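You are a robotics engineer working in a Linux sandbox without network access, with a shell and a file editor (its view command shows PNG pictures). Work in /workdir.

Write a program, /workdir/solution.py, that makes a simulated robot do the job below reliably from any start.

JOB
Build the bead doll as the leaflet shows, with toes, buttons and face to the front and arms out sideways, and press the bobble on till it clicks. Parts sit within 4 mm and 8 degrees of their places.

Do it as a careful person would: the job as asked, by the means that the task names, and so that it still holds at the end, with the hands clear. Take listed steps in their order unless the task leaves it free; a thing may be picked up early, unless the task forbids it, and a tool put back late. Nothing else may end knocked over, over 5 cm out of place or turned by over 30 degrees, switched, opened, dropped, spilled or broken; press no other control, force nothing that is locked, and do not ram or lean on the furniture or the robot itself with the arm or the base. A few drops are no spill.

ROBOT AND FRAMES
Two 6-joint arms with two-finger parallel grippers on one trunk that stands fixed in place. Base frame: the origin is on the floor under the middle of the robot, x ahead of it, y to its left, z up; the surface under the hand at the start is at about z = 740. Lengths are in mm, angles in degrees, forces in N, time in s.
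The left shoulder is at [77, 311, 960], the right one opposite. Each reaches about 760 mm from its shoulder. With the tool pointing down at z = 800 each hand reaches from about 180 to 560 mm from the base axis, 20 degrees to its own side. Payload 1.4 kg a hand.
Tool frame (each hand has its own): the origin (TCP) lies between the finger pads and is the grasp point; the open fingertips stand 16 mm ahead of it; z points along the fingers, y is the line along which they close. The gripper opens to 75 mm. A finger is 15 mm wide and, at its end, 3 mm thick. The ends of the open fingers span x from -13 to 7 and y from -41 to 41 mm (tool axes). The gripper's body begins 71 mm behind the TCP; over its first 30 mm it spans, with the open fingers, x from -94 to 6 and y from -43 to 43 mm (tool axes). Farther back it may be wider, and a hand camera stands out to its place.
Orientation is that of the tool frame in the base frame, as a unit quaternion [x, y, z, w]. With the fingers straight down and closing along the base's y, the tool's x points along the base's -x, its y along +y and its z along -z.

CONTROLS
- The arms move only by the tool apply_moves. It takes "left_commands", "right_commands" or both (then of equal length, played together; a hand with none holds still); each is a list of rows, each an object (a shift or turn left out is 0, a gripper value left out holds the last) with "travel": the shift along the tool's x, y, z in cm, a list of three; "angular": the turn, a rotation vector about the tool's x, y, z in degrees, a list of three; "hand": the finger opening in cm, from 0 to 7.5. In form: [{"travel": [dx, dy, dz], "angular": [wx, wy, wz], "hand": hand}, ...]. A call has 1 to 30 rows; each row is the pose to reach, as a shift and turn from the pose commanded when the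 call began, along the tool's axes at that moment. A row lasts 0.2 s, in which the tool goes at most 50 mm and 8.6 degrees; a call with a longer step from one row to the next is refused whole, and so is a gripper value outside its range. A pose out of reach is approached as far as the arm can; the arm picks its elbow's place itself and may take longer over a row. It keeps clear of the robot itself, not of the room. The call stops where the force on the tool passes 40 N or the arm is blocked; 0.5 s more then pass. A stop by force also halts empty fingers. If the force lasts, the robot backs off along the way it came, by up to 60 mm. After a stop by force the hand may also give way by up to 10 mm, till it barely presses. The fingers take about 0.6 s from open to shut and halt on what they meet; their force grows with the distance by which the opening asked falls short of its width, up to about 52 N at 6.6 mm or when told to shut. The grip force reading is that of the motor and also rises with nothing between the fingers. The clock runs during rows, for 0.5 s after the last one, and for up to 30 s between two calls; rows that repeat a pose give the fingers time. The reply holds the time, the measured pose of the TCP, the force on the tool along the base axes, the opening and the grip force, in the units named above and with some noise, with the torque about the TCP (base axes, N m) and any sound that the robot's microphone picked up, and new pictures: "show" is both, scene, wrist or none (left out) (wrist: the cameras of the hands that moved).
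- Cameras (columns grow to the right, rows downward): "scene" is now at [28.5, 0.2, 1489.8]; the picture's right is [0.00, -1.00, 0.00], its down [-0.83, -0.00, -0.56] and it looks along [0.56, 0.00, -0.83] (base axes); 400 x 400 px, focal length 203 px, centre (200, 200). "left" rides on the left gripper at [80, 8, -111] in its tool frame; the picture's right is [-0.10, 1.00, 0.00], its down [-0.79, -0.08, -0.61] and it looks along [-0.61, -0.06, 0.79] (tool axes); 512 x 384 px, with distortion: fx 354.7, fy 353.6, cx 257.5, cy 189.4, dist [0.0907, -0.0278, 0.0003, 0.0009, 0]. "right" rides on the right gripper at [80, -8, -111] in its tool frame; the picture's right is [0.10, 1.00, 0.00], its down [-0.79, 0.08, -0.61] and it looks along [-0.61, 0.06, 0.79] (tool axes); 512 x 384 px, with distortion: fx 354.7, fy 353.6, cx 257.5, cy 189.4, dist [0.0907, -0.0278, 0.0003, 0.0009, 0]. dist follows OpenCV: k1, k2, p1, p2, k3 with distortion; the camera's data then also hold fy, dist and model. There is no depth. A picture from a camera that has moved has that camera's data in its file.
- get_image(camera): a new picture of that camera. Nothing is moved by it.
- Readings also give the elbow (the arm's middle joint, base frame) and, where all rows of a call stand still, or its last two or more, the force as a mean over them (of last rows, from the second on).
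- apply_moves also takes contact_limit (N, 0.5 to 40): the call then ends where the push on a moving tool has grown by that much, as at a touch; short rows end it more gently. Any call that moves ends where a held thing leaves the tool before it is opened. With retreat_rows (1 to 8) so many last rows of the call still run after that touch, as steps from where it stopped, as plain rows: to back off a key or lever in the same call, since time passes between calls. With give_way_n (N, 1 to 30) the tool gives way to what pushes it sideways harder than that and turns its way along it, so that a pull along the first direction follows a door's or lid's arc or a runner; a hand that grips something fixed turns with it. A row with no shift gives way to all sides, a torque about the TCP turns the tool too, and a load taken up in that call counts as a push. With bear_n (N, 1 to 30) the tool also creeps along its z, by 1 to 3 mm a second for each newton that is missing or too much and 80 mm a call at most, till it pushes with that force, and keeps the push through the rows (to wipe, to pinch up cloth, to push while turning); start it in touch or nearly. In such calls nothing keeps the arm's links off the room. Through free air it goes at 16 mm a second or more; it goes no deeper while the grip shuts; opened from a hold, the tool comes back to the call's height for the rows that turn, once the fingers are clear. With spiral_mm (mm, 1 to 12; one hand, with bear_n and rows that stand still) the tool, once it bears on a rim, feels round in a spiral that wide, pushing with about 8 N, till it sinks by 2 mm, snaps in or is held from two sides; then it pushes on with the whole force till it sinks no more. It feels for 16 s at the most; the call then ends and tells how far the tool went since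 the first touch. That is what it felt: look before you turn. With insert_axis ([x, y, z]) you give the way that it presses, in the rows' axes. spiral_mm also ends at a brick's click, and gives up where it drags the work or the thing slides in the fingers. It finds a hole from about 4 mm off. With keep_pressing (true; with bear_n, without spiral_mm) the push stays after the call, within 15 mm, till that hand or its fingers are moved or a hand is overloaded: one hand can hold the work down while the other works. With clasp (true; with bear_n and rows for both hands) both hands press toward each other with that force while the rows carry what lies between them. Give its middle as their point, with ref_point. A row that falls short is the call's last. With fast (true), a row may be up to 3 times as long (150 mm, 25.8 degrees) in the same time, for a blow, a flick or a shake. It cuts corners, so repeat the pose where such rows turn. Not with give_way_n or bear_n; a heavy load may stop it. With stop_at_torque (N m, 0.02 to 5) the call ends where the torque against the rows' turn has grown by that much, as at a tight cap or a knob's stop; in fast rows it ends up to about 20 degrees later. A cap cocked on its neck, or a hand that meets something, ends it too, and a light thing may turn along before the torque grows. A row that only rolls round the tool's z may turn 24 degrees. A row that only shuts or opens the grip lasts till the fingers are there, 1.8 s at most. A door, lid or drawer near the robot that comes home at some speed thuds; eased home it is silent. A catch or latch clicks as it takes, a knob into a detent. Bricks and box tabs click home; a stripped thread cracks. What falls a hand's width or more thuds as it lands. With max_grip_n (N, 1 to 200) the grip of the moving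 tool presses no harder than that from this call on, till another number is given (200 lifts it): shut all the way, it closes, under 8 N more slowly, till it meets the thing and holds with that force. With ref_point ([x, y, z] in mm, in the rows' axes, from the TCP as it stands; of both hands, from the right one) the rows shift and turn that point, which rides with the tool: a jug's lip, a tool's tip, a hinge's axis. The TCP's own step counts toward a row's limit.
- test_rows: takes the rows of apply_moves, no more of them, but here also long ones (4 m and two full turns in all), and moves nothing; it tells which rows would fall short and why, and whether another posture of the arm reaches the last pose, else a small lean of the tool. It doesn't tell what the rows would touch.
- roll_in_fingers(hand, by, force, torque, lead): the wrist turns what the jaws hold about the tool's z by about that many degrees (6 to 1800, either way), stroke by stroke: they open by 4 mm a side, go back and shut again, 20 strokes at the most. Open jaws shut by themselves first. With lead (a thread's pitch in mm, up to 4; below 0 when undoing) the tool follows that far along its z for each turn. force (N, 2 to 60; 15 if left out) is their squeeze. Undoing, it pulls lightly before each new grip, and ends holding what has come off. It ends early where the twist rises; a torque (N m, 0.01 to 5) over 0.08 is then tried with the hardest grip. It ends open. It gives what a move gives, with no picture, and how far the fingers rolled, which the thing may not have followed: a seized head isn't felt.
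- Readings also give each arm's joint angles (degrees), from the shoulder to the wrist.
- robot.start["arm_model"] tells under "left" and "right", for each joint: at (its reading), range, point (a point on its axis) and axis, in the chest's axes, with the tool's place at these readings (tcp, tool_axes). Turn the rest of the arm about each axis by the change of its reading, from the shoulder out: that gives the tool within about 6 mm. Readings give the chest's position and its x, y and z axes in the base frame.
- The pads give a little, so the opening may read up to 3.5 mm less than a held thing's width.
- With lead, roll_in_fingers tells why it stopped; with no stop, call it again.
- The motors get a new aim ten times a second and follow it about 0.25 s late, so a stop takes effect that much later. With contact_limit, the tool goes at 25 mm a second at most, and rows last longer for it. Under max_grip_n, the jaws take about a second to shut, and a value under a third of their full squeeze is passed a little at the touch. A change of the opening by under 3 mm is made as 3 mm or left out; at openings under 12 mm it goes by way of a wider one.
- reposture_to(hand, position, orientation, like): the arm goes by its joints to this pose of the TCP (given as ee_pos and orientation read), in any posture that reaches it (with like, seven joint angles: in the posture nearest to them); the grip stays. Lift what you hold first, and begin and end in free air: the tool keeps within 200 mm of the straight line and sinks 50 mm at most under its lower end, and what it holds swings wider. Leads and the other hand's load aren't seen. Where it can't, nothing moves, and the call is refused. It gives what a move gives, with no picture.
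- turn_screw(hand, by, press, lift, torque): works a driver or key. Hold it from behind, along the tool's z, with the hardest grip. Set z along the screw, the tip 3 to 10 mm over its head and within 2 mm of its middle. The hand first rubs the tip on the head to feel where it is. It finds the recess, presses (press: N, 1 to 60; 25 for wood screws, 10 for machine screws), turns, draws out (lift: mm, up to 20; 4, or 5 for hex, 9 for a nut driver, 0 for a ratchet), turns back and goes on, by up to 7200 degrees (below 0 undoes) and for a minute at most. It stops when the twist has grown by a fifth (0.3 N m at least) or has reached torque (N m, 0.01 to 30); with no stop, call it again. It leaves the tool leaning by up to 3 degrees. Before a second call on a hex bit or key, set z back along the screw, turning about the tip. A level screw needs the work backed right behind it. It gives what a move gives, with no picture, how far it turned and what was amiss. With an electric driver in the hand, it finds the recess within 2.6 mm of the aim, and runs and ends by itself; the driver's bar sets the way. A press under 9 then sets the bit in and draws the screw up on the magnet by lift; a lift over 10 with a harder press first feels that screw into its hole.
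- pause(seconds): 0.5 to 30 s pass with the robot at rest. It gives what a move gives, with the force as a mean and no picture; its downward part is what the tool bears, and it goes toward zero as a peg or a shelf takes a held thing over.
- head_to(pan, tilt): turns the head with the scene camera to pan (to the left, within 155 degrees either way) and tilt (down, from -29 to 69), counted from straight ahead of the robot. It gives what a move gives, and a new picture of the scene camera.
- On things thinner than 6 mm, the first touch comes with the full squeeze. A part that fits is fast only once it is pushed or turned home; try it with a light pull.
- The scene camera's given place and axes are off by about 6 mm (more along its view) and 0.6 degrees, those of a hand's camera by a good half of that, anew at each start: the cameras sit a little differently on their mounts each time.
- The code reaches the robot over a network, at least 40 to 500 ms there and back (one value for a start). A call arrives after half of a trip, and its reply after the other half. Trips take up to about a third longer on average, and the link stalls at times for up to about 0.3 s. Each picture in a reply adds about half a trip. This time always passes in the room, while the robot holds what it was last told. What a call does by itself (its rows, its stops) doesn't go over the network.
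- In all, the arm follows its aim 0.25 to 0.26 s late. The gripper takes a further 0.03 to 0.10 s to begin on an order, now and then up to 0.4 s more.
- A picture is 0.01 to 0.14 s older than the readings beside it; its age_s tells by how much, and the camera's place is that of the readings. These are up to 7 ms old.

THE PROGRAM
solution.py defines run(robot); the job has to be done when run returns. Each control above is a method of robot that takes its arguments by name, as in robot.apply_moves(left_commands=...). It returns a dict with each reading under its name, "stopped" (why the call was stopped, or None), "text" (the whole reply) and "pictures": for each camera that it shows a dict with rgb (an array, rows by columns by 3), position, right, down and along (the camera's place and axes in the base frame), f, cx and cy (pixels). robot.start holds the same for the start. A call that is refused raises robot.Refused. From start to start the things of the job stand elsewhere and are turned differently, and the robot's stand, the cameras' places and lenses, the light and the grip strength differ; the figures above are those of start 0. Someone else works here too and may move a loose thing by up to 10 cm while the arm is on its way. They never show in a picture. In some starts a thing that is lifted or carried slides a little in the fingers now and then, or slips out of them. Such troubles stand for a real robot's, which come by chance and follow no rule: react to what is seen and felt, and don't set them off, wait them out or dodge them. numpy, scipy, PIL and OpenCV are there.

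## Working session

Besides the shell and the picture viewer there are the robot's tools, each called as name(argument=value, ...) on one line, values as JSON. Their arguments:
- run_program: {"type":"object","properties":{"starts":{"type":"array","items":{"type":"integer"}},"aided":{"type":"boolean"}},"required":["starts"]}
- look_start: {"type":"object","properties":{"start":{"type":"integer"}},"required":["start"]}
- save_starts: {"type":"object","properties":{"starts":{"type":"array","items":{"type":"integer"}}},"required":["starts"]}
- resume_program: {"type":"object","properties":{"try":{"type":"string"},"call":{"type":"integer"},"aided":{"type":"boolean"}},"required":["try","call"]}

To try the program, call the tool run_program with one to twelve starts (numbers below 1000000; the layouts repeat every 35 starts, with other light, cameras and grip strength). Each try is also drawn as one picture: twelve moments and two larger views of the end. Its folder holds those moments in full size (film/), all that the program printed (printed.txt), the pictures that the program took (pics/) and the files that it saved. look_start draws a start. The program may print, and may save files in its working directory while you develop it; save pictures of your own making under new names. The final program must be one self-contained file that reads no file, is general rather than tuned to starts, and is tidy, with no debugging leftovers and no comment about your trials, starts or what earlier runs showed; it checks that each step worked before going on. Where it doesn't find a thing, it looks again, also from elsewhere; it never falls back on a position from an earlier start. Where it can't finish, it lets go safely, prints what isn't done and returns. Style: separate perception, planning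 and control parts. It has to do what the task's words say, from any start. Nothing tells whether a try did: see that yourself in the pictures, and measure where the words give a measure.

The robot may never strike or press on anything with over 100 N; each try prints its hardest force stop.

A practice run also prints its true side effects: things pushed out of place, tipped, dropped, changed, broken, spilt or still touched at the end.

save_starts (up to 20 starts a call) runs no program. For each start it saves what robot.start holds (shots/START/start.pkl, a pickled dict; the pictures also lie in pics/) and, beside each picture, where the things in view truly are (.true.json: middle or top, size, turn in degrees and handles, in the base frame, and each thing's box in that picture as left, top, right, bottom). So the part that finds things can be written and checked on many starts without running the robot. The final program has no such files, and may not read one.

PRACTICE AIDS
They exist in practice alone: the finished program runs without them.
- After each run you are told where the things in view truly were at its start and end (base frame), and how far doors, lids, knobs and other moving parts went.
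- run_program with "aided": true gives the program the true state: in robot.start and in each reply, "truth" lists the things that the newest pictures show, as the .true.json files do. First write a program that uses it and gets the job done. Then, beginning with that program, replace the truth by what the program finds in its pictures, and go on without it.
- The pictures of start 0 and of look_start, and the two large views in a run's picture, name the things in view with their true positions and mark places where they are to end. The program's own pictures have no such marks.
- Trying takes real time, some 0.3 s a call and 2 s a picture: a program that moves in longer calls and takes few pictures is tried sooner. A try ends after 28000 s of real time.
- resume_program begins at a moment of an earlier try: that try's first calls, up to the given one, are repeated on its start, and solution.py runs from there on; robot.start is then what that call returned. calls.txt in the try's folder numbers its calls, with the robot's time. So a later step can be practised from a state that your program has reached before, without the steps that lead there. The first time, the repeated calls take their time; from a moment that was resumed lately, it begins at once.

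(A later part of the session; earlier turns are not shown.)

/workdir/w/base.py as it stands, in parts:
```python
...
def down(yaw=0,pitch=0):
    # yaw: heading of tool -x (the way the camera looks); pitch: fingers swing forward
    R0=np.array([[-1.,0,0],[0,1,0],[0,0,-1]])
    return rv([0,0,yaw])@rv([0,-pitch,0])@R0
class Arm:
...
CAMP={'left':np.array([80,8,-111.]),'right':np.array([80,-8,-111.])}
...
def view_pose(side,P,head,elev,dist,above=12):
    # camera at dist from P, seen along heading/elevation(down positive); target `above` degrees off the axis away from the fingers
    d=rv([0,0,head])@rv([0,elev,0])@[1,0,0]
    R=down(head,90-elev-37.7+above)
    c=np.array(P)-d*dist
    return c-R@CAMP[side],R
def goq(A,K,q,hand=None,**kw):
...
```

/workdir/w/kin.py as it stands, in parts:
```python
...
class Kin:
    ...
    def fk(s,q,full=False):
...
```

View /workdir/w/a.png

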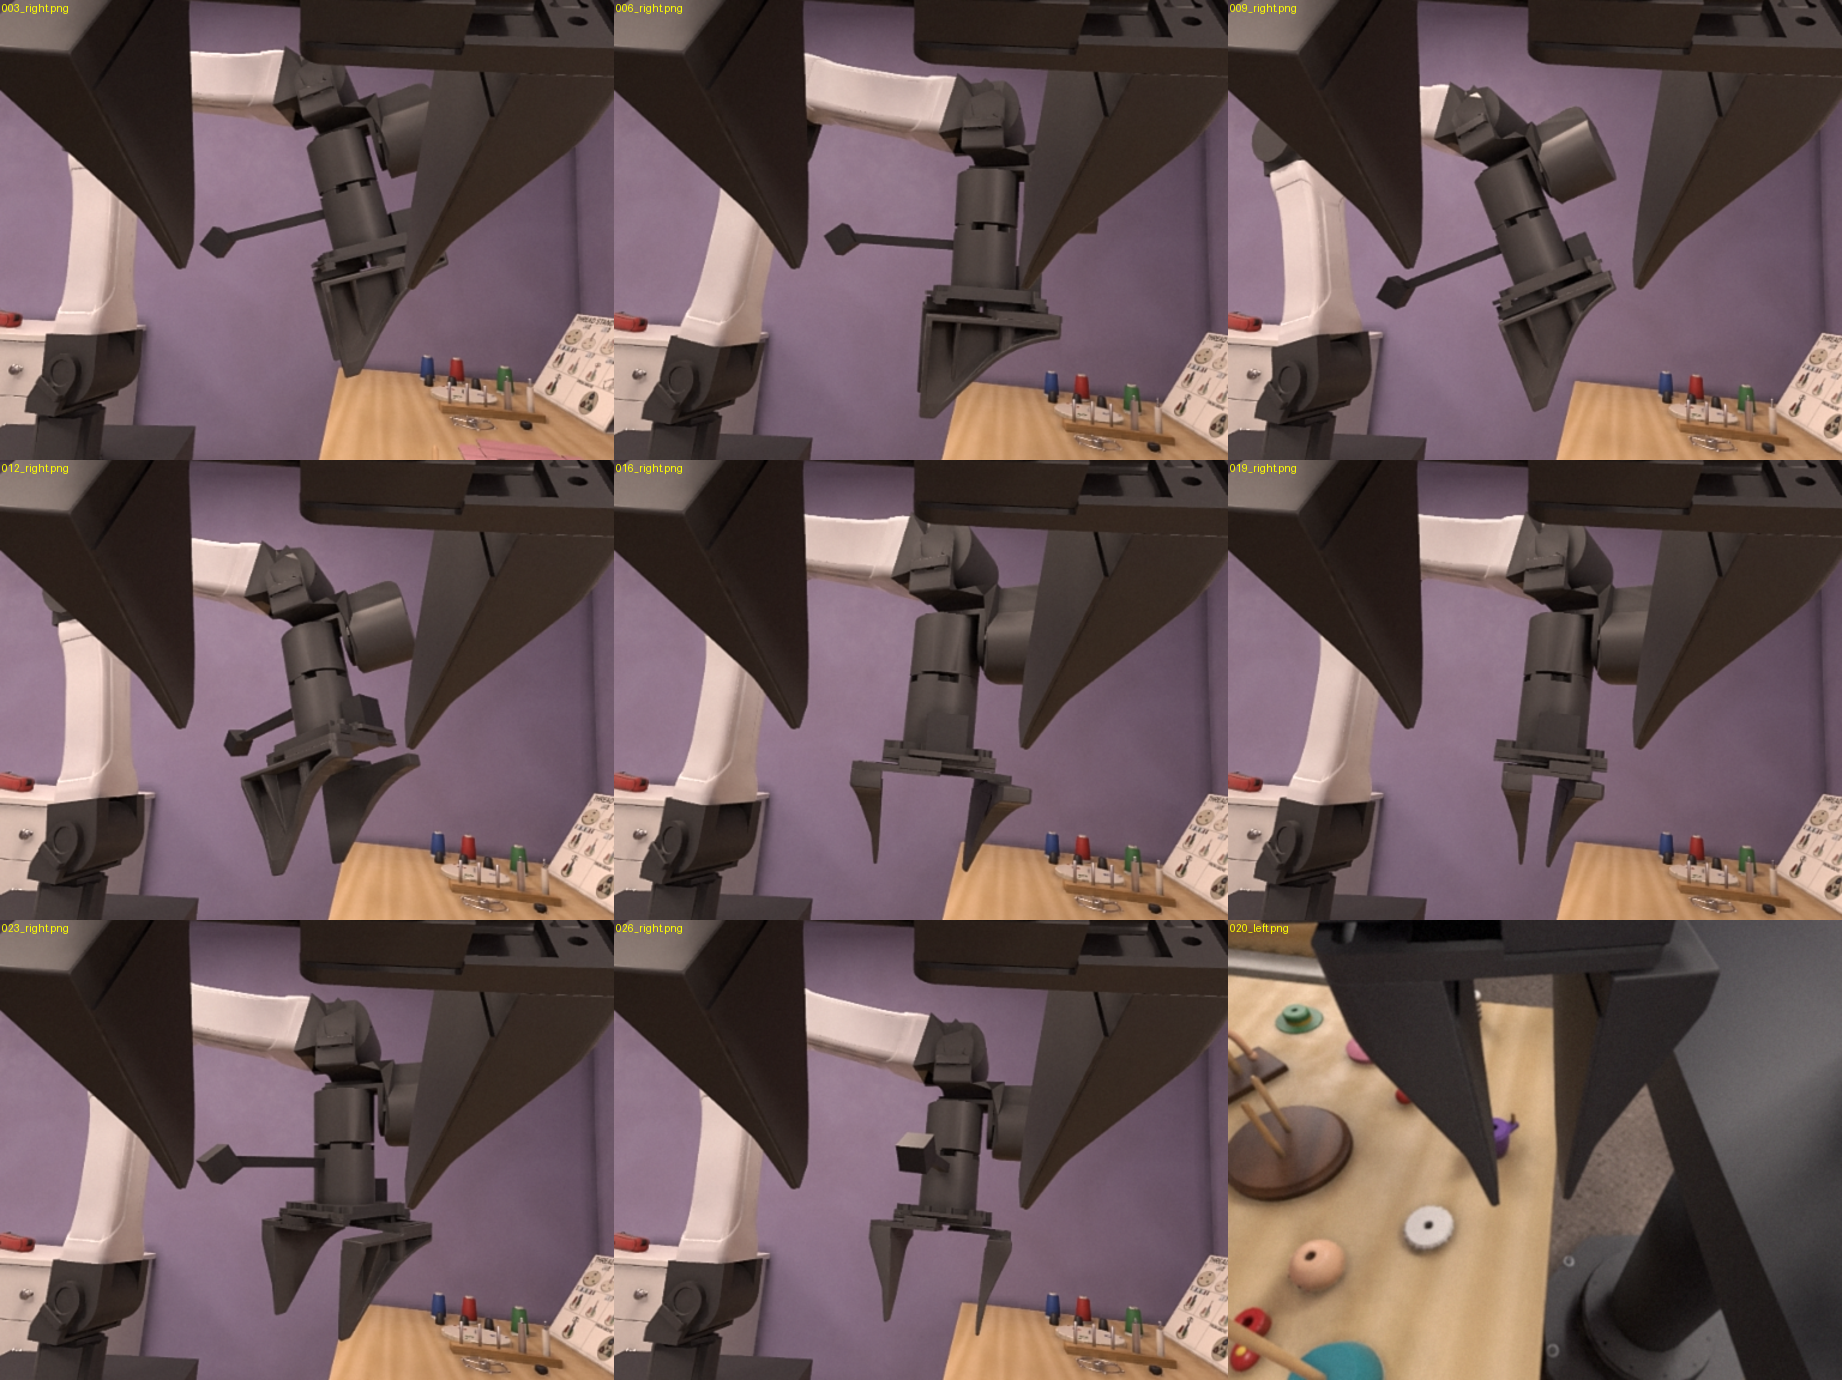

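```bash
cd /workdir; cat >> w/base.py <<'E'

def hand_points(side,width=75):
    P=[]
    for s in (-1,1):
        for z,x0,x1,t in [(14,-7,3,3),(0,-12,5,5),(-15,-20,7,8),(-30,-35,8,14),(-45,-60,9,22),(-60,-90,10,26)]:
            for x in np.linspace(x0,x1,max(2,int((x1-x0)/12))):
                P+= [(x,s*(width/2+1),z),(x,s*(width/2+t),z)]
    for x in np.linspace(-92,8,8):
        for y in np.linspace(-43,43,7): P+=[(x,y,-68),(x,y,-85)]
    for z in (-100,-130,-160,-190):
        for a in np.radians(np.arange(0,360,45)): P.append((-45+28*np.cos(a),28*np.sin(a),z))
    c=CAMP[side]
    for t in np.linspace(0,1,8): P.append(tuple(np.array([-20,0,-120])*(1-t)+t*(c+[7,0,-9])))
    for dx in (-14,14):
        for dy in (-14,14):
            for dz in (-14,14): P.append(tuple(c+[7+dx,dy,-9+dz]))
    return np.array(P,float)
def obstacles(things):
    O=[]
    for t in things:
        n=t['name']; c=t['centre']
        if 'size' not in t or 'leaflet' in n: continue
        if 'skirt' in n: O+=[(c[0],c[1],30,790),(c[0],c[1],5,916)]
        elif 'plinth' in n: O+=[(c[0],c[1],56,757),(c[0],c[1],22,826)]
        else: O.append((c[0],c[1],max(t['size'][:2])/2+2,t['foot_top_z'][1]+1))
    return np.array(O)
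def clearance(P,O):
    dr=np.hypot(P[:,None,0]-O[:,0],P[:,None,1]-O[:,1])-O[:,2]; dz=P[:,None,2]-O[:,3]
    d=np.where((dr>0)&(dz>0),np.hypot(dr,dz),np.maximum(dr,dz))
    return min(d.min(),P[:,2].min()-740)
E
cat > solution.py <<'E'
import sys, os
sys.path.insert(0,'/workdir/w')
from base import *
from kin import Kin
np.set_printoptions(precision=2,suppress=True,linewidth=200)
def run(robot):
    A={s:Arm(robot,s) for s in ('left','right')}; K={s:Kin(robot.start,s) for s in A}
    SH={'left':np.array([60,300]),'right':np.array([60,-300])}
    def ik(s,p,Rr):
        d=p[:2]-SH[s]; a=np.degrees(np.arctan2(d[1],d[0]))
        return K[s].ik(np.array(p,float),Rr,[a*(1 if s=='right' else -1),30,70,40,90,0],it=25)
    def gp(s,p,Rr,**kw):
        q,e=ik(s,np.array(p,float),Rr)
        if e>1: print('unreach',p); return None
        return goq(A[s],K[s],q,**kw)
    log=[]
    def keep(r,tag):
        if r: log.append((tag,{k:v for k,v in r.items() if k!='text'}))
    def park(s): gp(s,[250,(1 if s=='left' else -1)*420,1010],down(0,15))
    park('left'); park('right')
    r=robot.get_image(camera='scene'); things=r['truth']; things=things['things'] if isinstance(things,dict) else things
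    keep(r,'scene'); O=obstacles(things)
    def path_ok(s,qa,qb,m=12):
        HP=hand_points(s)
        for k in np.linspace(0,1,25):
            p,Rr=K[s].fk(qa+(qb-qa)*k)
            if clearance(HP@Rr.T+p,O)<m: return False
        return True
    def lift(s,q):
        p,Rr=K[s].fk(q)
        for z in (1000,970,940):
            qq,e=K[s].ik(np.array([p[0],p[1],max(z,p[2])]),Rr,q,it=25)
            if e<1: return qq
        return qq
    for s in ('left','right'):
        HP=hand_points(s)
        for t in things:
            n=t['name']; c=np.array(t['centre'])
            if 'size' not in t or 'leaflet' in n or 'rest' in n: continue
            if (c[1]>30)!=(s=='left') and not 'plinth' in n: continue
            d=c[:2]-SH[s]; h0=np.degrees(np.arctan2(d[1],d[0]))
            dist=230 if 'plinth' in n else 150
            if 'skirt' in n: c[2]=765
            views=[]
            for elev,dhs in [(15,(-60,60)),(40,(-90,0,90)),(75,(0,))]:
                for dh in dhs:
                    best=None
                    for f in (1,0.7,0.4,0):
                        for de in (0,8,16) if elev<60 else (0,-10,-20):
                            for dd in (0,30,60):
                                p,Rr=view_pose(s,c,h0+dh*f,elev+de,dist+dd,14)
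                                if clearance(HP@Rr.T+p,O)<16: continue
                                q,e=ik(s,p,Rr)
                                if e<1 and (q>K[s].rng[:,0]+4).all() and (q<K[s].rng[:,1]-4).all() and path_ok(s,q,lift(s,q)): best=q; break
                            if best is not None: break
                        if best is not None: break
                    if best is not None: views.append(best)
            for q in views:
                if not path_ok(s,A[s].q,q):
                    a,b=lift(s,A[s].q),lift(s,q)
                    if not path_ok(s,a,b): print('skip'); continue
                    goq(A[s],K[s],a); goq(A[s],K[s],b)
                goq(A[s],K[s],q)
                keep(robot.pause(seconds=1),'pause')
                keep(robot.get_image(camera=s),(n,tuple(t['centre'])))
        goq(A[s],K[s],lift(s,A[s].q)); park(s)
    pickle.dump(log,open('log.pkl','wb'))
E
```

```text
(no output)
```

run_program(starts=[33,6], aided=true)

```text
start 33: the program ran to its end; ended at 555 s after 318 calls; force stops 0; side effects: none; picture: runs/008_start33/film.png
truly, at the start (base frame, mm): doll plinth middle [363.0, 176.0, 783.0], turned -54.0 degrees; doll shoe middle [294.0, -82.0, 747.0], turned 9.0 degrees; doll shoe middle [205.0, 66.0, 747.0], turned 43.0 degrees; doll skirt middle [176.0, 360.0, 827.0], turned 2.0 degrees; doll flounce middle [467.0, 109.0, 747.0], turned -54.0 degrees; doll bodice middle [419.0, 21.0, 758.0], turned -141.0 degrees; doll arm middle [470.0, 118.0, 762.0], turned -6.0 degrees; doll arm middle [451.0, 292.0, 780.0], turned 111.0 degrees; doll ruff middle [198.0, 190.0, 744.0], turned -99.0 degrees; doll head middle [338.0, 28.0, 756.0], turned 56.0 degrees; doll wig middle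 [314.0, 336.0, 757.0], turned -92.0 degrees; doll hat middle [552.0, 83.0, 748.0], turned -55.0 degrees; hat bobble middle [278.0, 3.0, 749.0], turned 136.0 degrees; arm rest middle [463.0, 260.0, 773.0], turned -69.0 degrees; bead doll leaflet middle [629.0, 369.0, 873.0], turned -54.0 degrees; pink kit box lid flap middle [264.0, 525.0, 741.0], turned to 0.0 degrees (shut 90.0, open 0.0)
truly, at the end (base frame, mm): doll plinth middle [363.0, 176.0, 783.0], turned -54.0 degrees; doll shoe middle [294.0, -82.0, 747.0], turned 9.0 degrees; doll shoe middle [205.0, 66.0, 747.0], turned 43.0 degrees; doll skirt middle [176.0, 360.0, 827.0], turned 2.0 degrees; doll flounce middle [467.0, 109.0, 747.0], turned -54.0 degrees; doll bodice middle [418.0, 21.0, 758.0], turned -141.0 degrees; doll ruff middle [198.0, 190.0, 744.0], turned -99.0 degrees; doll head middle [331.0, 20.0, 756.0], turned 81.0 degrees; doll wig middle [314.0, 336.0, 757.0], turned -92.0 degrees; doll hat middle [552.0, 83.0, 748.0], turned -55.0 degrees; pink kit box lid flap middle [264.0, 525.0, 741.0], turned to 0.0 degrees (shut 90.0, open 0.0); pink kit box right lid wing middle [140.0, 543.0, 741.0], turned to 0.0 degrees (shut 90.0, open 0.0); pink kit box lid middle [211.0, 598.0, 741.0], turned to 0.0 degrees (shut 90.0, open 0.0); pink kit box left lid wing middle [285.0, 649.0, 741.0], turned to 0.0 degrees (shut 90.0, open 0.0); arm rest middle [463.0, 260.0, 773.0], turned -69.0 degrees; pink kit box back wall middle [155.0, 675.0, 741.0], turned to -0.0 degrees (shut 90.0, open 0.0)
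truly, parts that move: pink kit box lid flap turns from 90 (shut) to 0 (open) degrees: 0 at the start, 0 to 0 on the way, 0 at the end; pink kit box right lid wing turns from 90 (shut) to 0 (open) degrees: 0 at the start, 0 to 0 on the way, 0 at the end; pink kit box lid turns from 90 (shut) to 0 (open) degrees: 0 at the start, 0 to 0 on the way, 0 at the end; pink kit box left lid wing turns from 90 (shut) to 0 (open) degrees: 0 at the start, 0 to 0 on the way, 0 at the end; pink kit box left back ear turns from 90 (shut) to 0 (open) degrees: 0 at the start, 0 to 0 on the way, 0 at the end; pink kit box back wall turns from 90 (shut) to 0 (open) degrees: -0 at the start, -0 to -0 on the way, -0 at the end

right_ee_pos: [275.5, 27.4, 869.9]
right_orientation: [0.039, 0.903, -0.031, 0.426]
right_force: [-3.2, 0.1, 4.0]
right_wrist_torque: [-0.04, 0.44, 0.07]
right_width: 75.0
right_finger_force: 0.1
right_joint angles: [71.2, 22.4, 0.0, 110.5, 32.5, 139.0, 69.4]
right_elbow: [99.0, -186.1, 1203.9]
right hand out of reach, approached as far as the arm can: row 4 (row 4: the arm would meet the robot's body; short by 25.0 mm and 0.0 degrees)
right joints allow a turn about the tool's z of: [40.0, -120.0]
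chest position: [0.1, -0.1, 960.2]
chest axes: [[1.0, 0.0, 0.0], [0.0, 1.0, 0.0], [0.0, 0.0, 1.0]]
head pan, tilt: [23.9, 64.6]
STOP time_s: 529.8
left_ee_pos: [241.1, 421.6, 1009.9]
left_orientation: [-0.009, 0.992, 0.008, 0.129]
left_force: [1.1, 0.4, 1.0]
left_wrist_torque: [0.0, 0.04, 0.03]
left_width: 75.0
left_finger_force: 0.0
left_joint angles: [-33.4, -15.1, 0.0, 109.9, 72.1, 82.8, -31.4]
left_elbow: [19.0, 273.1, 1214.9]
right_ee_pos: [269.5, 24.6, 811.1]
right_orientation: [0.305, 0.925, -0.066, 0.216]
right_force: [0.3, 1.0, 0.4]
right_wrist_torque: [0.06, 0.0, -0.02]
right_width: 75.0
right_finger_force: 0.0
right_joint angles: [62.2, 35.2, 0.0, 97.4, 51.0, 115.9, 99.5]
right_elbow: [140.0, -147.8, 1176.0]
right hand out of reach, approached as far as the arm can: row 4 (row 4: the arm would meet the robot's body; short by 8.0 mm and 0.0 degrees)
right joints allow a turn about the tool's z of: [10.0, 0.0]
chest position: [0.1, -0.1, 960.2]
chest axes: [[1.0, 0.0, 0.0], [0.0, 1.0, 0.0], [0.0, 0.0, 1.0]]
head pan, tilt: [23.9, 64.6]
STOP time_s: 534.2
left_ee_pos: [241.2, 421.6, 1010.0]
left_orientation: [-0.009, 0.992, 0.008, 0.129]
left_force: [0.2, 0.3, -0.3]
left_wrist_torque: [0.0, 0.02, 0.03]
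left_width: 75.0
left_finger_force: 0.1
left_joint angles: [-33.4, -15.1, 0.0, 109.9, 72.1, 82.8, -31.4]
left_elbow: [19.0, 273.1, 1214.9]
right_ee_pos: [255.8, 2.1, 785.1]
right_orientation: [-0.215, 0.962, 0.045, 0.16]
right_force: [1.3, 2.0, -0.9]
right_wrist_torque: [0.0, 0.0, -0.03]
right_width: 75.0
right_finger_force: 0.1
right_joint angles: [57.7, 26.6, 0.0, 119.0, 17.5, 99.2, 31.1]
right_elbow: [134.0, -183.0, 1196.1]
right hand out of reach, approached as far as the arm can: row 10 (row 10: the arm would meet the robot's body; short by 2.0 mm and 6.0 degrees)
right joints allow a turn about the tool's z of: [90.0, 0.0]
chest position: [0.1, -0.1, 960.2]
chest axes: [[1.0, 0.0, 0.0], [0.0, 1.0, 0.0], [0.0, 0.0, 1.0]]
head pan, tilt: [23.9, 64.6]

start 6: the program ran to its end; ended at 638 s after 375 calls; force stops 0; side effects: none; picture: runs/008_start6/film.png
truly, at the start (base frame, mm): doll plinth middle [463.0, 126.0, 783.0], turned -54.0 degrees; doll shoe middle [253.0, 55.0, 747.0], turned 156.0 degrees; striped doll stocking middle [356.0, 161.0, 758.0], turned -138.0 degrees; doll shoe middle [355.0, 46.0, 747.0], turned -178.0 degrees; striped doll stocking middle [354.0, 117.0, 758.0], turned -163.0 degrees; doll skirt middle [463.0, 325.0, 827.0], turned 178.0 degrees; doll flounce middle [564.0, -45.0, 747.0], turned 52.0 degrees; doll sash middle [377.0, 242.0, 744.0], turned 43.0 degrees; doll bodice middle [381.0, -116.0, 758.0], turned 101.0 degrees; doll arm middle [635.0, 157.0, 780.0], turned -29.0 degrees; doll arm middle [576.0, 190.0, 780.0], turned 151.0 degrees; doll ruff middle [239.0, 258.0, 744.0], turned -180.0 degrees; doll head middle [204.0, 114.0, 756.0], turned -88.0 degrees; doll wig middle [390.0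, 332.0, 757.0], turned -82.0 degrees; doll hat middle [470.0, -140.0, 748.0], turned 123.0 degrees; hat bobble middle [432.0, -23.0, 749.0], turned -158.0 degrees
truly, at the end (base frame, mm): doll plinth middle [463.0, 126.0, 783.0], turned -54.0 degrees; doll shoe middle [253.0, 55.0, 747.0], turned 156.0 degrees; doll shoe middle [355.0, 46.0, 747.0], turned -178.0 degrees; doll skirt middle [463.0, 325.0, 827.0], turned 178.0 degrees; doll flounce middle [564.0, -45.0, 747.0], turned 52.0 degrees; doll sash middle [377.0, 242.0, 744.0], turned 43.0 degrees; doll bodice middle [381.0, -116.0, 758.0], turned 101.0 degrees; doll ruff middle [239.0, 258.0, 744.0], turned -180.0 degrees; doll head middle [204.0, 114.0, 756.0], turned -88.0 degrees; doll wig middle [390.0, 332.0, 757.0], turned -82.0 degrees; doll hat middle [470.0, -140.0, 748.0], turned 123.0 degrees; pink kit box right lid wing middle [240.0, 493.0, 741.0], turned to 0.0 degrees (shut 90.0, open 0.0); pink kit box lid flap middle [364.0, 475.0, 741.0], turned to 0.0 degrees (shut 90.0, open 0.0); pink kit box lid middle [311.0, 548.0, 741.0], turned to 0.0 degrees (shut 90.0, open 0.0); pink kit box right back ear middle [173.0, 567.0, 741.0], turned to 0.0 degrees (shut 90.0, open 0.0); pink kit box back wall middle [255.0, 625.0, 741.0], turned to -0.0 degrees (shut 90.0, open 0.0)
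truly, parts that move: pink kit box lid flap turns from 90 (shut) to 0 (open) degrees: 0 at the start, 0 to 0 on the way, 0 at the end; pink kit box right lid wing turns from 90 (shut) to 0 (open) degrees: 0 at the start, 0 to 0 on the way, 0 at the end; pink kit box lid turns from 90 (shut) to 0 (open) degrees: 0 at the start, 0 to 0 on the way, 0 at the end; pink kit box right back ear turns from 90 (shut) to 0 (open) degrees: 0 at the start, 0 to 0 on the way, 0 at the end; pink kit box back wall turns from 90 (shut) to 0 (open) degrees: -0 at the start, -0 to -0 on the way, -0 at the end
out of reach, approached as far as the arm can: row 1 (row 1: the arm would meet the robot's body; short by 4.0 mm and 6.0 degrees)
right_ee_pos: [250.1, -418.8, 1009.5]
right_orientation: [0.001, 0.992, -0.001, 0.129]
right_force: [0.0, -0.7, -0.1]
right_wrist_torque: [0.0, -0.04, -0.01]
right_width: 75.0
right_finger_force: 0.0
right_joint angles: [-32.0, -13.5, 0.0, 108.8, 72.0, 82.3, -31.1]
right_elbow: [25.1, -277.9, 1217.1]
left joints allow a turn about the tool's z of: [0.0, -240.0]
chest position: [0.1, 0.0, 959.9]
chest axes: [[1.0, 0.0, 0.0], [0.0, 1.0, 0.0], [0.0, 0.0, 1.0]]
head pan, tilt: [13.4, 61.4]
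STOP time_s: 418.1
left_ee_pos: [222.6, 123.6, 811.0]
left_orientation: [0.922, 0.317, -0.205, 0.082]
left_force: [0.3, 0.1, 0.8]
left_wrist_torque: [0.02, 0.01, -0.03]
left_width: 75.0
left_finger_force: 0.1
left_joint angles: [39.7, 8.4, 0.0, 136.9, 39.3, 64.8, -103.5]
left_elbow: [105.1, 262.9, 1221.1]
left hand out of reach, approached as far as the arm can: row 1 (row 1: the arm would meet the robot's body; short by 7.0 mm and 7.0 degrees)
right_ee_pos: [250.1, -418.8, 1009.5]
right_orientation: [0.001, 0.992, -0.001, 0.129]
right_force: [-0.8, 0.1, -0.1]
right_wrist_torque: [0.01, 0.02, -0.02]
right_width: 75.0
right_finger_force: 0.1
right_joint angles: [-32.0, -13.5, 0.0, 108.8, 72.0, 82.3, -31.1]
right_elbow: [25.1, -277.9, 1217.1]
left joints allow a turn about the tool's z of: [0.0, -230.0]
chest position: [0.1, 0.0, 959.9]
chest axes: [[1.0, 0.0, 0.0], [0.0, 1.0, 0.0], [0.0, 0.0, 1.0]]
head pan, tilt: [13.4, 61.4]
STOP time_s: 420.6
left_ee_pos: [222.5, 123.8, 811.0]
left_orientation: [0.921, 0.32, -0.206, 0.081]
left_force: [0.3, -0.6, 0.4]
left_wrist_torque: [0.01, 0.0, 0.0]
left_width: 75.0
left_finger_force: 0.3
left_joint angles: [39.7, 8.4, 0.0, 136.9, 39.3, 64.8, -103.1]
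left_elbow: [105.1, 262.9, 1221.1]
left hand out of reach, approached as far as the arm can: row 1 (row 1: the arm would meet the robot's body; short by 3.0 mm and 7.0 degrees)
right_ee_pos: [250.1, -418.8, 1009.5]
right_orientation: [0.001, 0.992, -0.001, 0.129]
right_force: [0.2, 0.9, -0.4]
right_wrist_torque: [-0.02, 0.03, -0.03]
right_width: 75.0
right_finger_force: 0.1
right_joint angles: [-32.0, -13.5, 0.0, 108.8, 72.0, 82.3, -31.1]
right_elbow: [25.1, -277.9, 1217.1]
left joints allow a turn about the tool's z of: [0.0, -230.0]
chest position: [0.1, 0.0, 959.9]
chest axes: [[1.0, 0.0, 0.0], [0.0, 1.0, 0.0], [0.0, 0.0, 1.0]]
head pan, tilt: [13.4, 61.4]
```

```bash
cd /workdir; ls runs; cat runs/008*/printed.txt | cut -c1-150 | head
```

```text
002_start1
004_start0
005_start33
006_start0
007_start0
008_start33
008_start6
STOP time_s: 14.5
left_ee_pos: [277.2, 158.2, 818.4]
left_orientation: [-0.16, 0.939, 0.205, 0.225]
left_force: [-0.9, 1.9, 1.3]
left_wrist_torque: [-0.01, 0.05, -0.02]
left_width: 75.0
left_finger_force: 0.1
left_joint angles: [46.9, 17.8, 0.0, 126.0, 42.4, 125.0, 68.2]
left_elbow: [129.2, 225.9, 1211.0]
left hand out of reach, approached as far as the arm can: row 22 (row 22: the arm would meet the robot's body; short by 5.0 mm and 4.0 degrees)
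```

```bash
cd /workdir; cat > w/crops.py <<'E'
import pickle,sys,numpy as np
from PIL import Image, ImageDraw
def load(runs):
    out=[]
    for r in runs:
        for tag,d in pickle.load(open(f'runs/{r}/log.pkl','rb')):
            if isinstance(tag,tuple): out.append((r,tag,d))
    return out
if __name__=='__main__':
    D=load(['008_start33','008_start6'])
    names=sys.argv[2].split(','); S=int(sys.argv[3]); cols=int(sys.argv[4])
    ims=[]
    for nm in names:
      for i,(r,tag,d) in enumerate(D):
        if not tag[0].endswith(nm): continue
        pic=list(d['pictures'].values())[0]
        ts=[t for t in d['truth'] if t['name']==tag[0] and 'box' in t and np.linalg.norm(np.array(t['centre'])-tag[1])<20]
        if not ts: continue
        l,t_,r_,b=ts[0]['box']; cx,cy=(l+r_)/2,(t_+b)/2; h=max(r_-l,b-t_)/2+8
        im=Image.fromarray(pic['rgb']).crop((int(cx-h),int(cy-h),int(cx+h),int(cy+h))).rotate(180).resize((S,S),Image.BICUBIC)
        ImageDraw.Draw(im).text((2,2),str(i),fill=(255,255,0)); ims.append(im)
    W=Image.new('RGB',(S*cols,S*((len(ims)+cols-1)//cols)))
    for i,im in enumerate(ims): W.paste(im,(i%cols*S,i//cols*S))
    W.save(sys.argv[1])
E
python3 w/crops.py w/a.png plinth,skirt 300 6; python3 w/crops.py w/b.png shoe,stocking,bobble 200 9
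```

```text
Traceback (most recent call last):
AttributeError: '_idat' object has no attribute 'fileno'

During handling of the above exception, another exception occurred:

Traceback (most recent call last):
  File "/workdir/w/crops.py", line 24, in <module>
    W.save(sys.argv[1])
    ~~~~~~^^^^^^^^^^^^^
ValueError: cannot write empty image
Traceback (most recent call last):
AttributeError: '_idat' object has no attribute 'fileno'

During handling of the above exception, another exception occurred:

Traceback (most recent call last):
  File "/workdir/w/crops.py", line 24, in <module>
    W.save(sys.argv[1])
    ~~~~~~^^^^^^^^^^^^^
ValueError: cannot write empty image
```

View /workdir/w/a.png

View /workdir/w/b.png

```text
The path /workdir/w/b.png does not exist. Please provide a valid path.
```

```bash
cd /workdir; python3 - <<'E'
import pickle
D=pickle.load(open('runs/008_start6/log.pkl','rb'))
for tag,d in D[:5]:
    print(tag,list(d.keys())); 
print(D[2][1]['truth'])
print({k:v for k,v in D[2][1]['pictures']['left'].items() if k!='rgb'})
E
```

```text
scene ['stopped', 'taken', 'truth', 'pictures']
pause ['stopped', 'time_s', 'left_ee_pos', 'left_orientation', 'left_force', 'left_mean force', 'left_wrist_torque', 'left_width', 'left_finger_force', 'left_joint angles', 'left_elbow', 'right_ee_pos', 'right_orientation', 'right_force', 'right_mean force', 'right_wrist_torque', 'right_width', 'right_finger_force', 'right_joint angles', 'right_elbow', 'chest position', 'chest axes', 'head pan, tilt', 'truth', 'pictures']
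('doll plinth', (463.0, 126.0, 783.0)) ['stopped', 'taken', 'truth', 'pictures']
pause ['stopped', 'time_s', 'left_ee_pos', 'left_orientation', 'left_force', 'left_mean force', 'left_wrist_torque', 'left_width', 'left_finger_force', 'left_joint angles', 'left_elbow', 'right_ee_pos', 'right_orientation', 'right_force', 'right_mean force', 'right_wrist_torque', 'right_width', 'right_finger_force', 'right_joint angles', 'right_elbow', 'chest position', 'chest axes', 'head pan, tilt', 'truth', 'pictures']
('doll plinth', (463.0, 126.0, 783.0)) ['stopped', 'taken', 'truth', 'pictures']
[{'name': 'doll plinth', 'centre': [463.0, 126.0, 783.0], 'size': [110.0, 110.0, 85.0], 'yaw': -54.0, 'tilt': 0, 'foot_top_z': [740.0, 825.0]}, {'name': 'doll shoe', 'centre': [253.0, 55.0, 747.0], 'size': [22.0, 41.0, 15.0], 'yaw': 156.0, 'tilt': 0, 'foot_top_z': [740.0, 755.0]}, {'name': 'striped doll stocking', 'centre': [356.0, 161.0, 758.0], 'size': [19.0, 19.0, 36.0], 'yaw': -138.0, 'tilt': 0, 'foot_top_z': [740.0, 776.0]}, {'name': 'doll shoe', 'centre': [355.0, 46.0, 747.0], 'size': [22.0, 41.0, 15.0], 'yaw': -178.0, 'tilt': 0, 'foot_top_z': [740.0, 755.0]}, {'name': 'striped doll stocking', 'centre': [354.0, 117.0, 758.0], 'size': [19.0, 19.0, 36.0], 'yaw': -163.0, 'tilt': 0, 'foot_top_z': [740.0, 776.0]}, {'name': 'doll skirt', 'centre': [463.0, 325.0, 827.0], 'size': [58.0, 58.0, 175.0], 'yaw': 178.0, 'tilt': 0, 'foot_top_z': [740.0, 915.0]}, {'name': 'doll flounce', 'centre': [564.0, -45.0, 747.0], 'size': [52.0, 52.0, 15.0], 'yaw': 52.0, 'tilt': 0, 'foot_top_z': [740.0, 755.0]}, {'name': 'doll sash', 'centre': [377.0, 242.0, 744.0], 'size': [30.0, 30.0, 9.0], 'yaw': 43.0, 'tilt': 0, 'foot_top_z': [740.0, 749.0]}, {'name': 'doll bodice', 'centre': [381.0, -116.0, 758.0], 'size': [63.0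, 32.0, 36.0], 'yaw': 101.0, 'tilt': 0, 'foot_top_z': [740.0, 776.0]}, {'name': 'doll arm', 'centre': [576.0, 190.0, 780.0], 'size': [37.0, 20.0, 54.0], 'yaw': 151.0, 'tilt': 1, 'foot_top_z': [753.0, 807.0]}, {'name': 'doll ruff', 'centre': [239.0, 258.0, 744.0], 'size': [43.0, 43.0, 8.0], 'yaw': -180.0, 'tilt': 0, 'foot_top_z': [740.0, 748.0]}, {'name': 'doll head', 'centre': [204.0, 114.0, 756.0], 'size': [40.0, 40.0, 33.0], 'yaw': -88.0, 'tilt': 0, 'foot_top_z': [740.0, 773.0]}, {'name': 'doll wig', 'centre': [390.0, 332.0, 757.0], 'size': [48.0, 47.0, 34.0], 'yaw': -82.0, 'tilt': 0, 'foot_top_z': [740.0, 774.0]}, {'name': 'doll hat', 'centre': [470.0, -140.0, 748.0], 'size': [56.0, 56.0, 16.0], 'yaw': 123.0, 'tilt': 0, 'foot_top_z': [740.0, 756.0]}, {'name': 'hat bobble', 'centre': [432.0, -23.0, 749.0], 'size': [21.0, 21.0, 18.0], 'yaw': -158.0, 'tilt': 0, 'foot_top_z': [740.0, 758.0]}, {'name': 'arm rest', 'centre': [606.0, 174.0, 773.0], 'size': [130.0, 50.0, 66.0], 'yaw': -29.0, 'tilt': 0, 'foot_top_z': [740.0, 806.0]}]
{'position': array([434.6, 365.5, 892.4]), 'right': array([0.9957, 0.0536, 0.0757]), 'down': array([-0.0657, -0.1698,  0.9833]), 'along': array([ 0.0656, -0.984 , -0.1655]), 'f': 354.7, 'cx': 257.5, 'cy': 189.4, 'fy': 353.6, 'dist': array([ 0.0907, -0.0278,  0.0003,  0.0009,  0.    ]), 'model': 'radial', 'age_s': 0.089}
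```

```bash
cd /workdir; cat > w/crops.py <<'E'
import pickle,sys,numpy as np
from PIL import Image, ImageDraw
def load(runs):
    out=[]
    for r in runs:
        prev=None
        for tag,d in pickle.load(open(f'runs/{r}/log.pkl','rb')):
            if isinstance(tag,tuple): out.append((r,tag,dict(prev,**d)))
            else: prev=d
    return out
def proj(pic,P):
    d=np.array(P)-pic['position']; z=d@pic['along']
    return np.array([pic['cx']+pic['f']*(d@pic['right'])/z, pic['cy']+pic['f']*(d@pic['down'])/z]),z
if __name__=='__main__':
    D=load(['008_start33','008_start6'])
    names=sys.argv[2].split(','); S=int(sys.argv[3]); cols=int(sys.argv[4])
    ims=[]
    for nm in names:
      for i,(r,tag,d) in enumerate(D):
        if not tag[0].endswith(nm): continue
        pic=list(d['pictures'].values())[0]
        ts=[t for t in d['truth'] if t['name']==tag[0] and np.linalg.norm(np.array(t['centre'])-tag[1])<20]
        if not ts: continue
        (cx,cy),z=proj(pic,ts[0]['centre']); h=max(ts[0]['size'])*0.55*354/z+22
        im=Image.fromarray(pic['rgb']).crop((int(cx-h),int(cy-h),int(cx+h),int(cy+h))).rotate(180).resize((S,S),Image.BICUBIC)
        ImageDraw.Draw(im).text((2,2),str(i),fill=(255,255,0)); ims.append(im)
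    W=Image.new('RGB',(S*cols,S*((len(ims)+cols-1)//cols)))
    for i,im in enumerate(ims): W.paste(im,(i%cols*S,i//cols*S))
    W.save(sys.argv[1])
E
python3 w/crops.py w/a.png plinth,skirt 300 6; python3 w/crops.py w/b.png shoe,stocking,bobble 200 9
```

```text
(no output)
```

View /workdir/w/a.png

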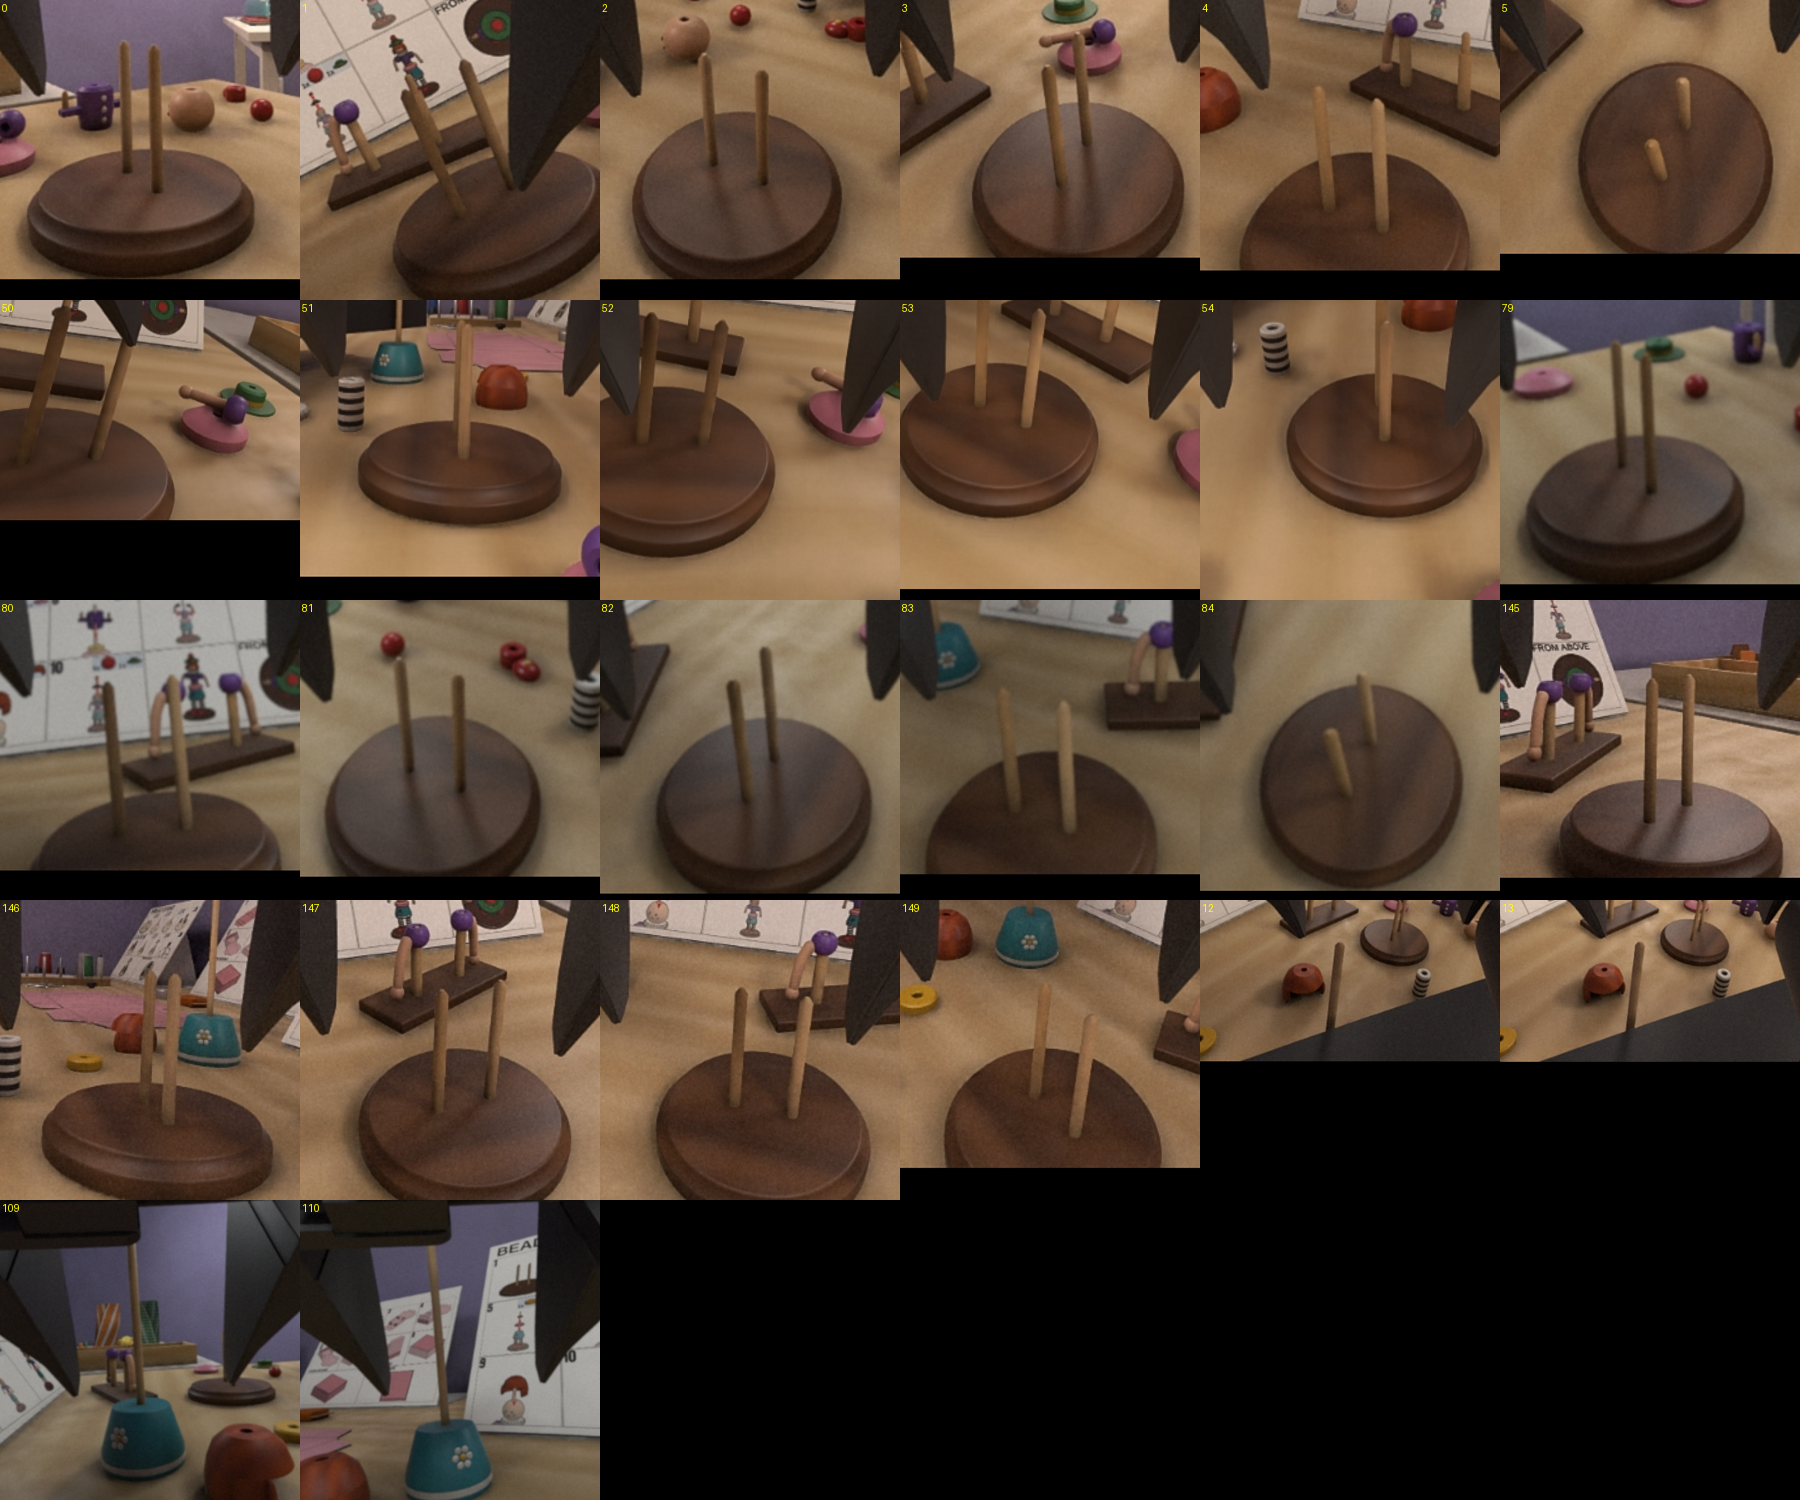

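View /workdir/w/b.png

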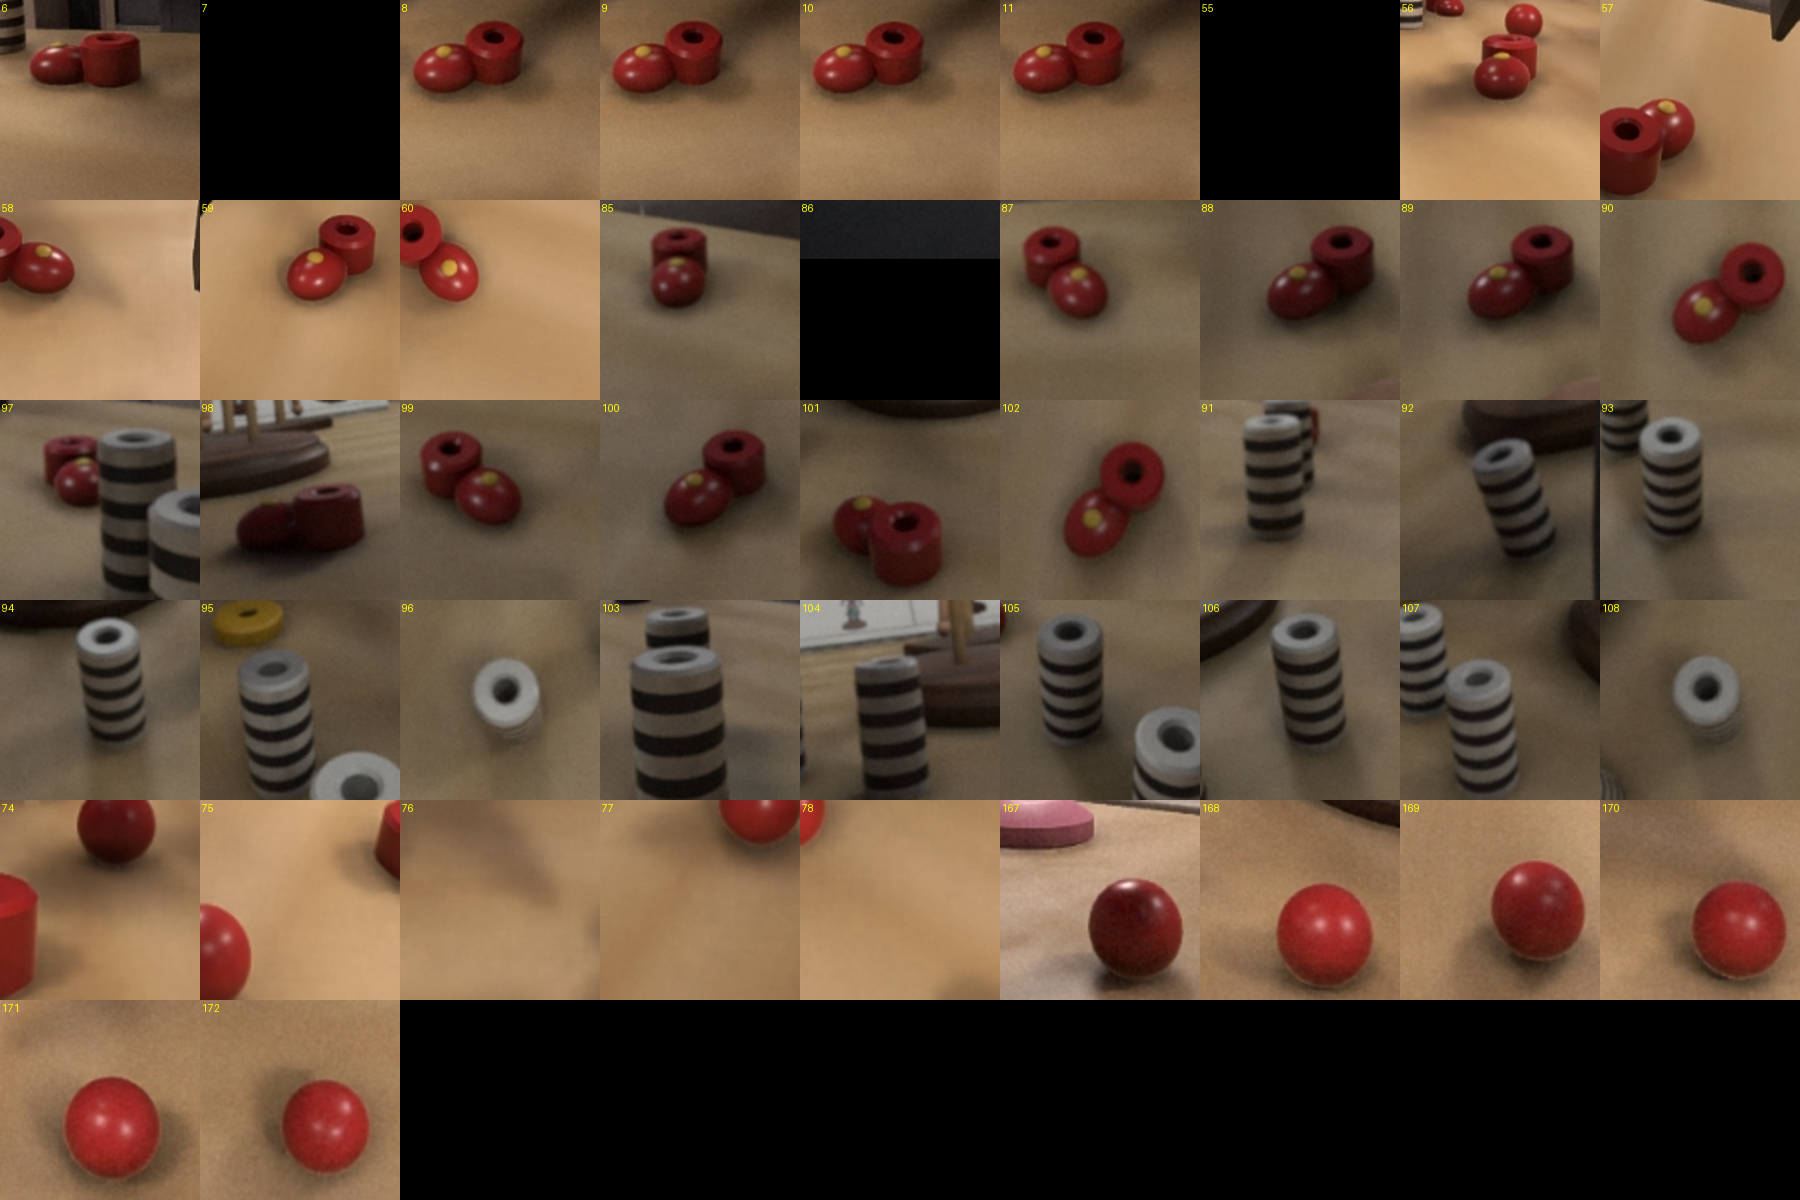

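```bash
cd /workdir; cat > w/crops2.py <<'E'
from crops import *
D=load(['008_start33','008_start6'])
for i,(r,tag,d) in enumerate(D): print(i,tag[0].split()[-1],end='; ')
E
cd /workdir; python3 w/crops.py w/a.png bodice,arm,wig 200 9;  python3 w/crops.py w/b.png head,hat,ruff,sash,flounce 180 11
```

```text
(no output)
```

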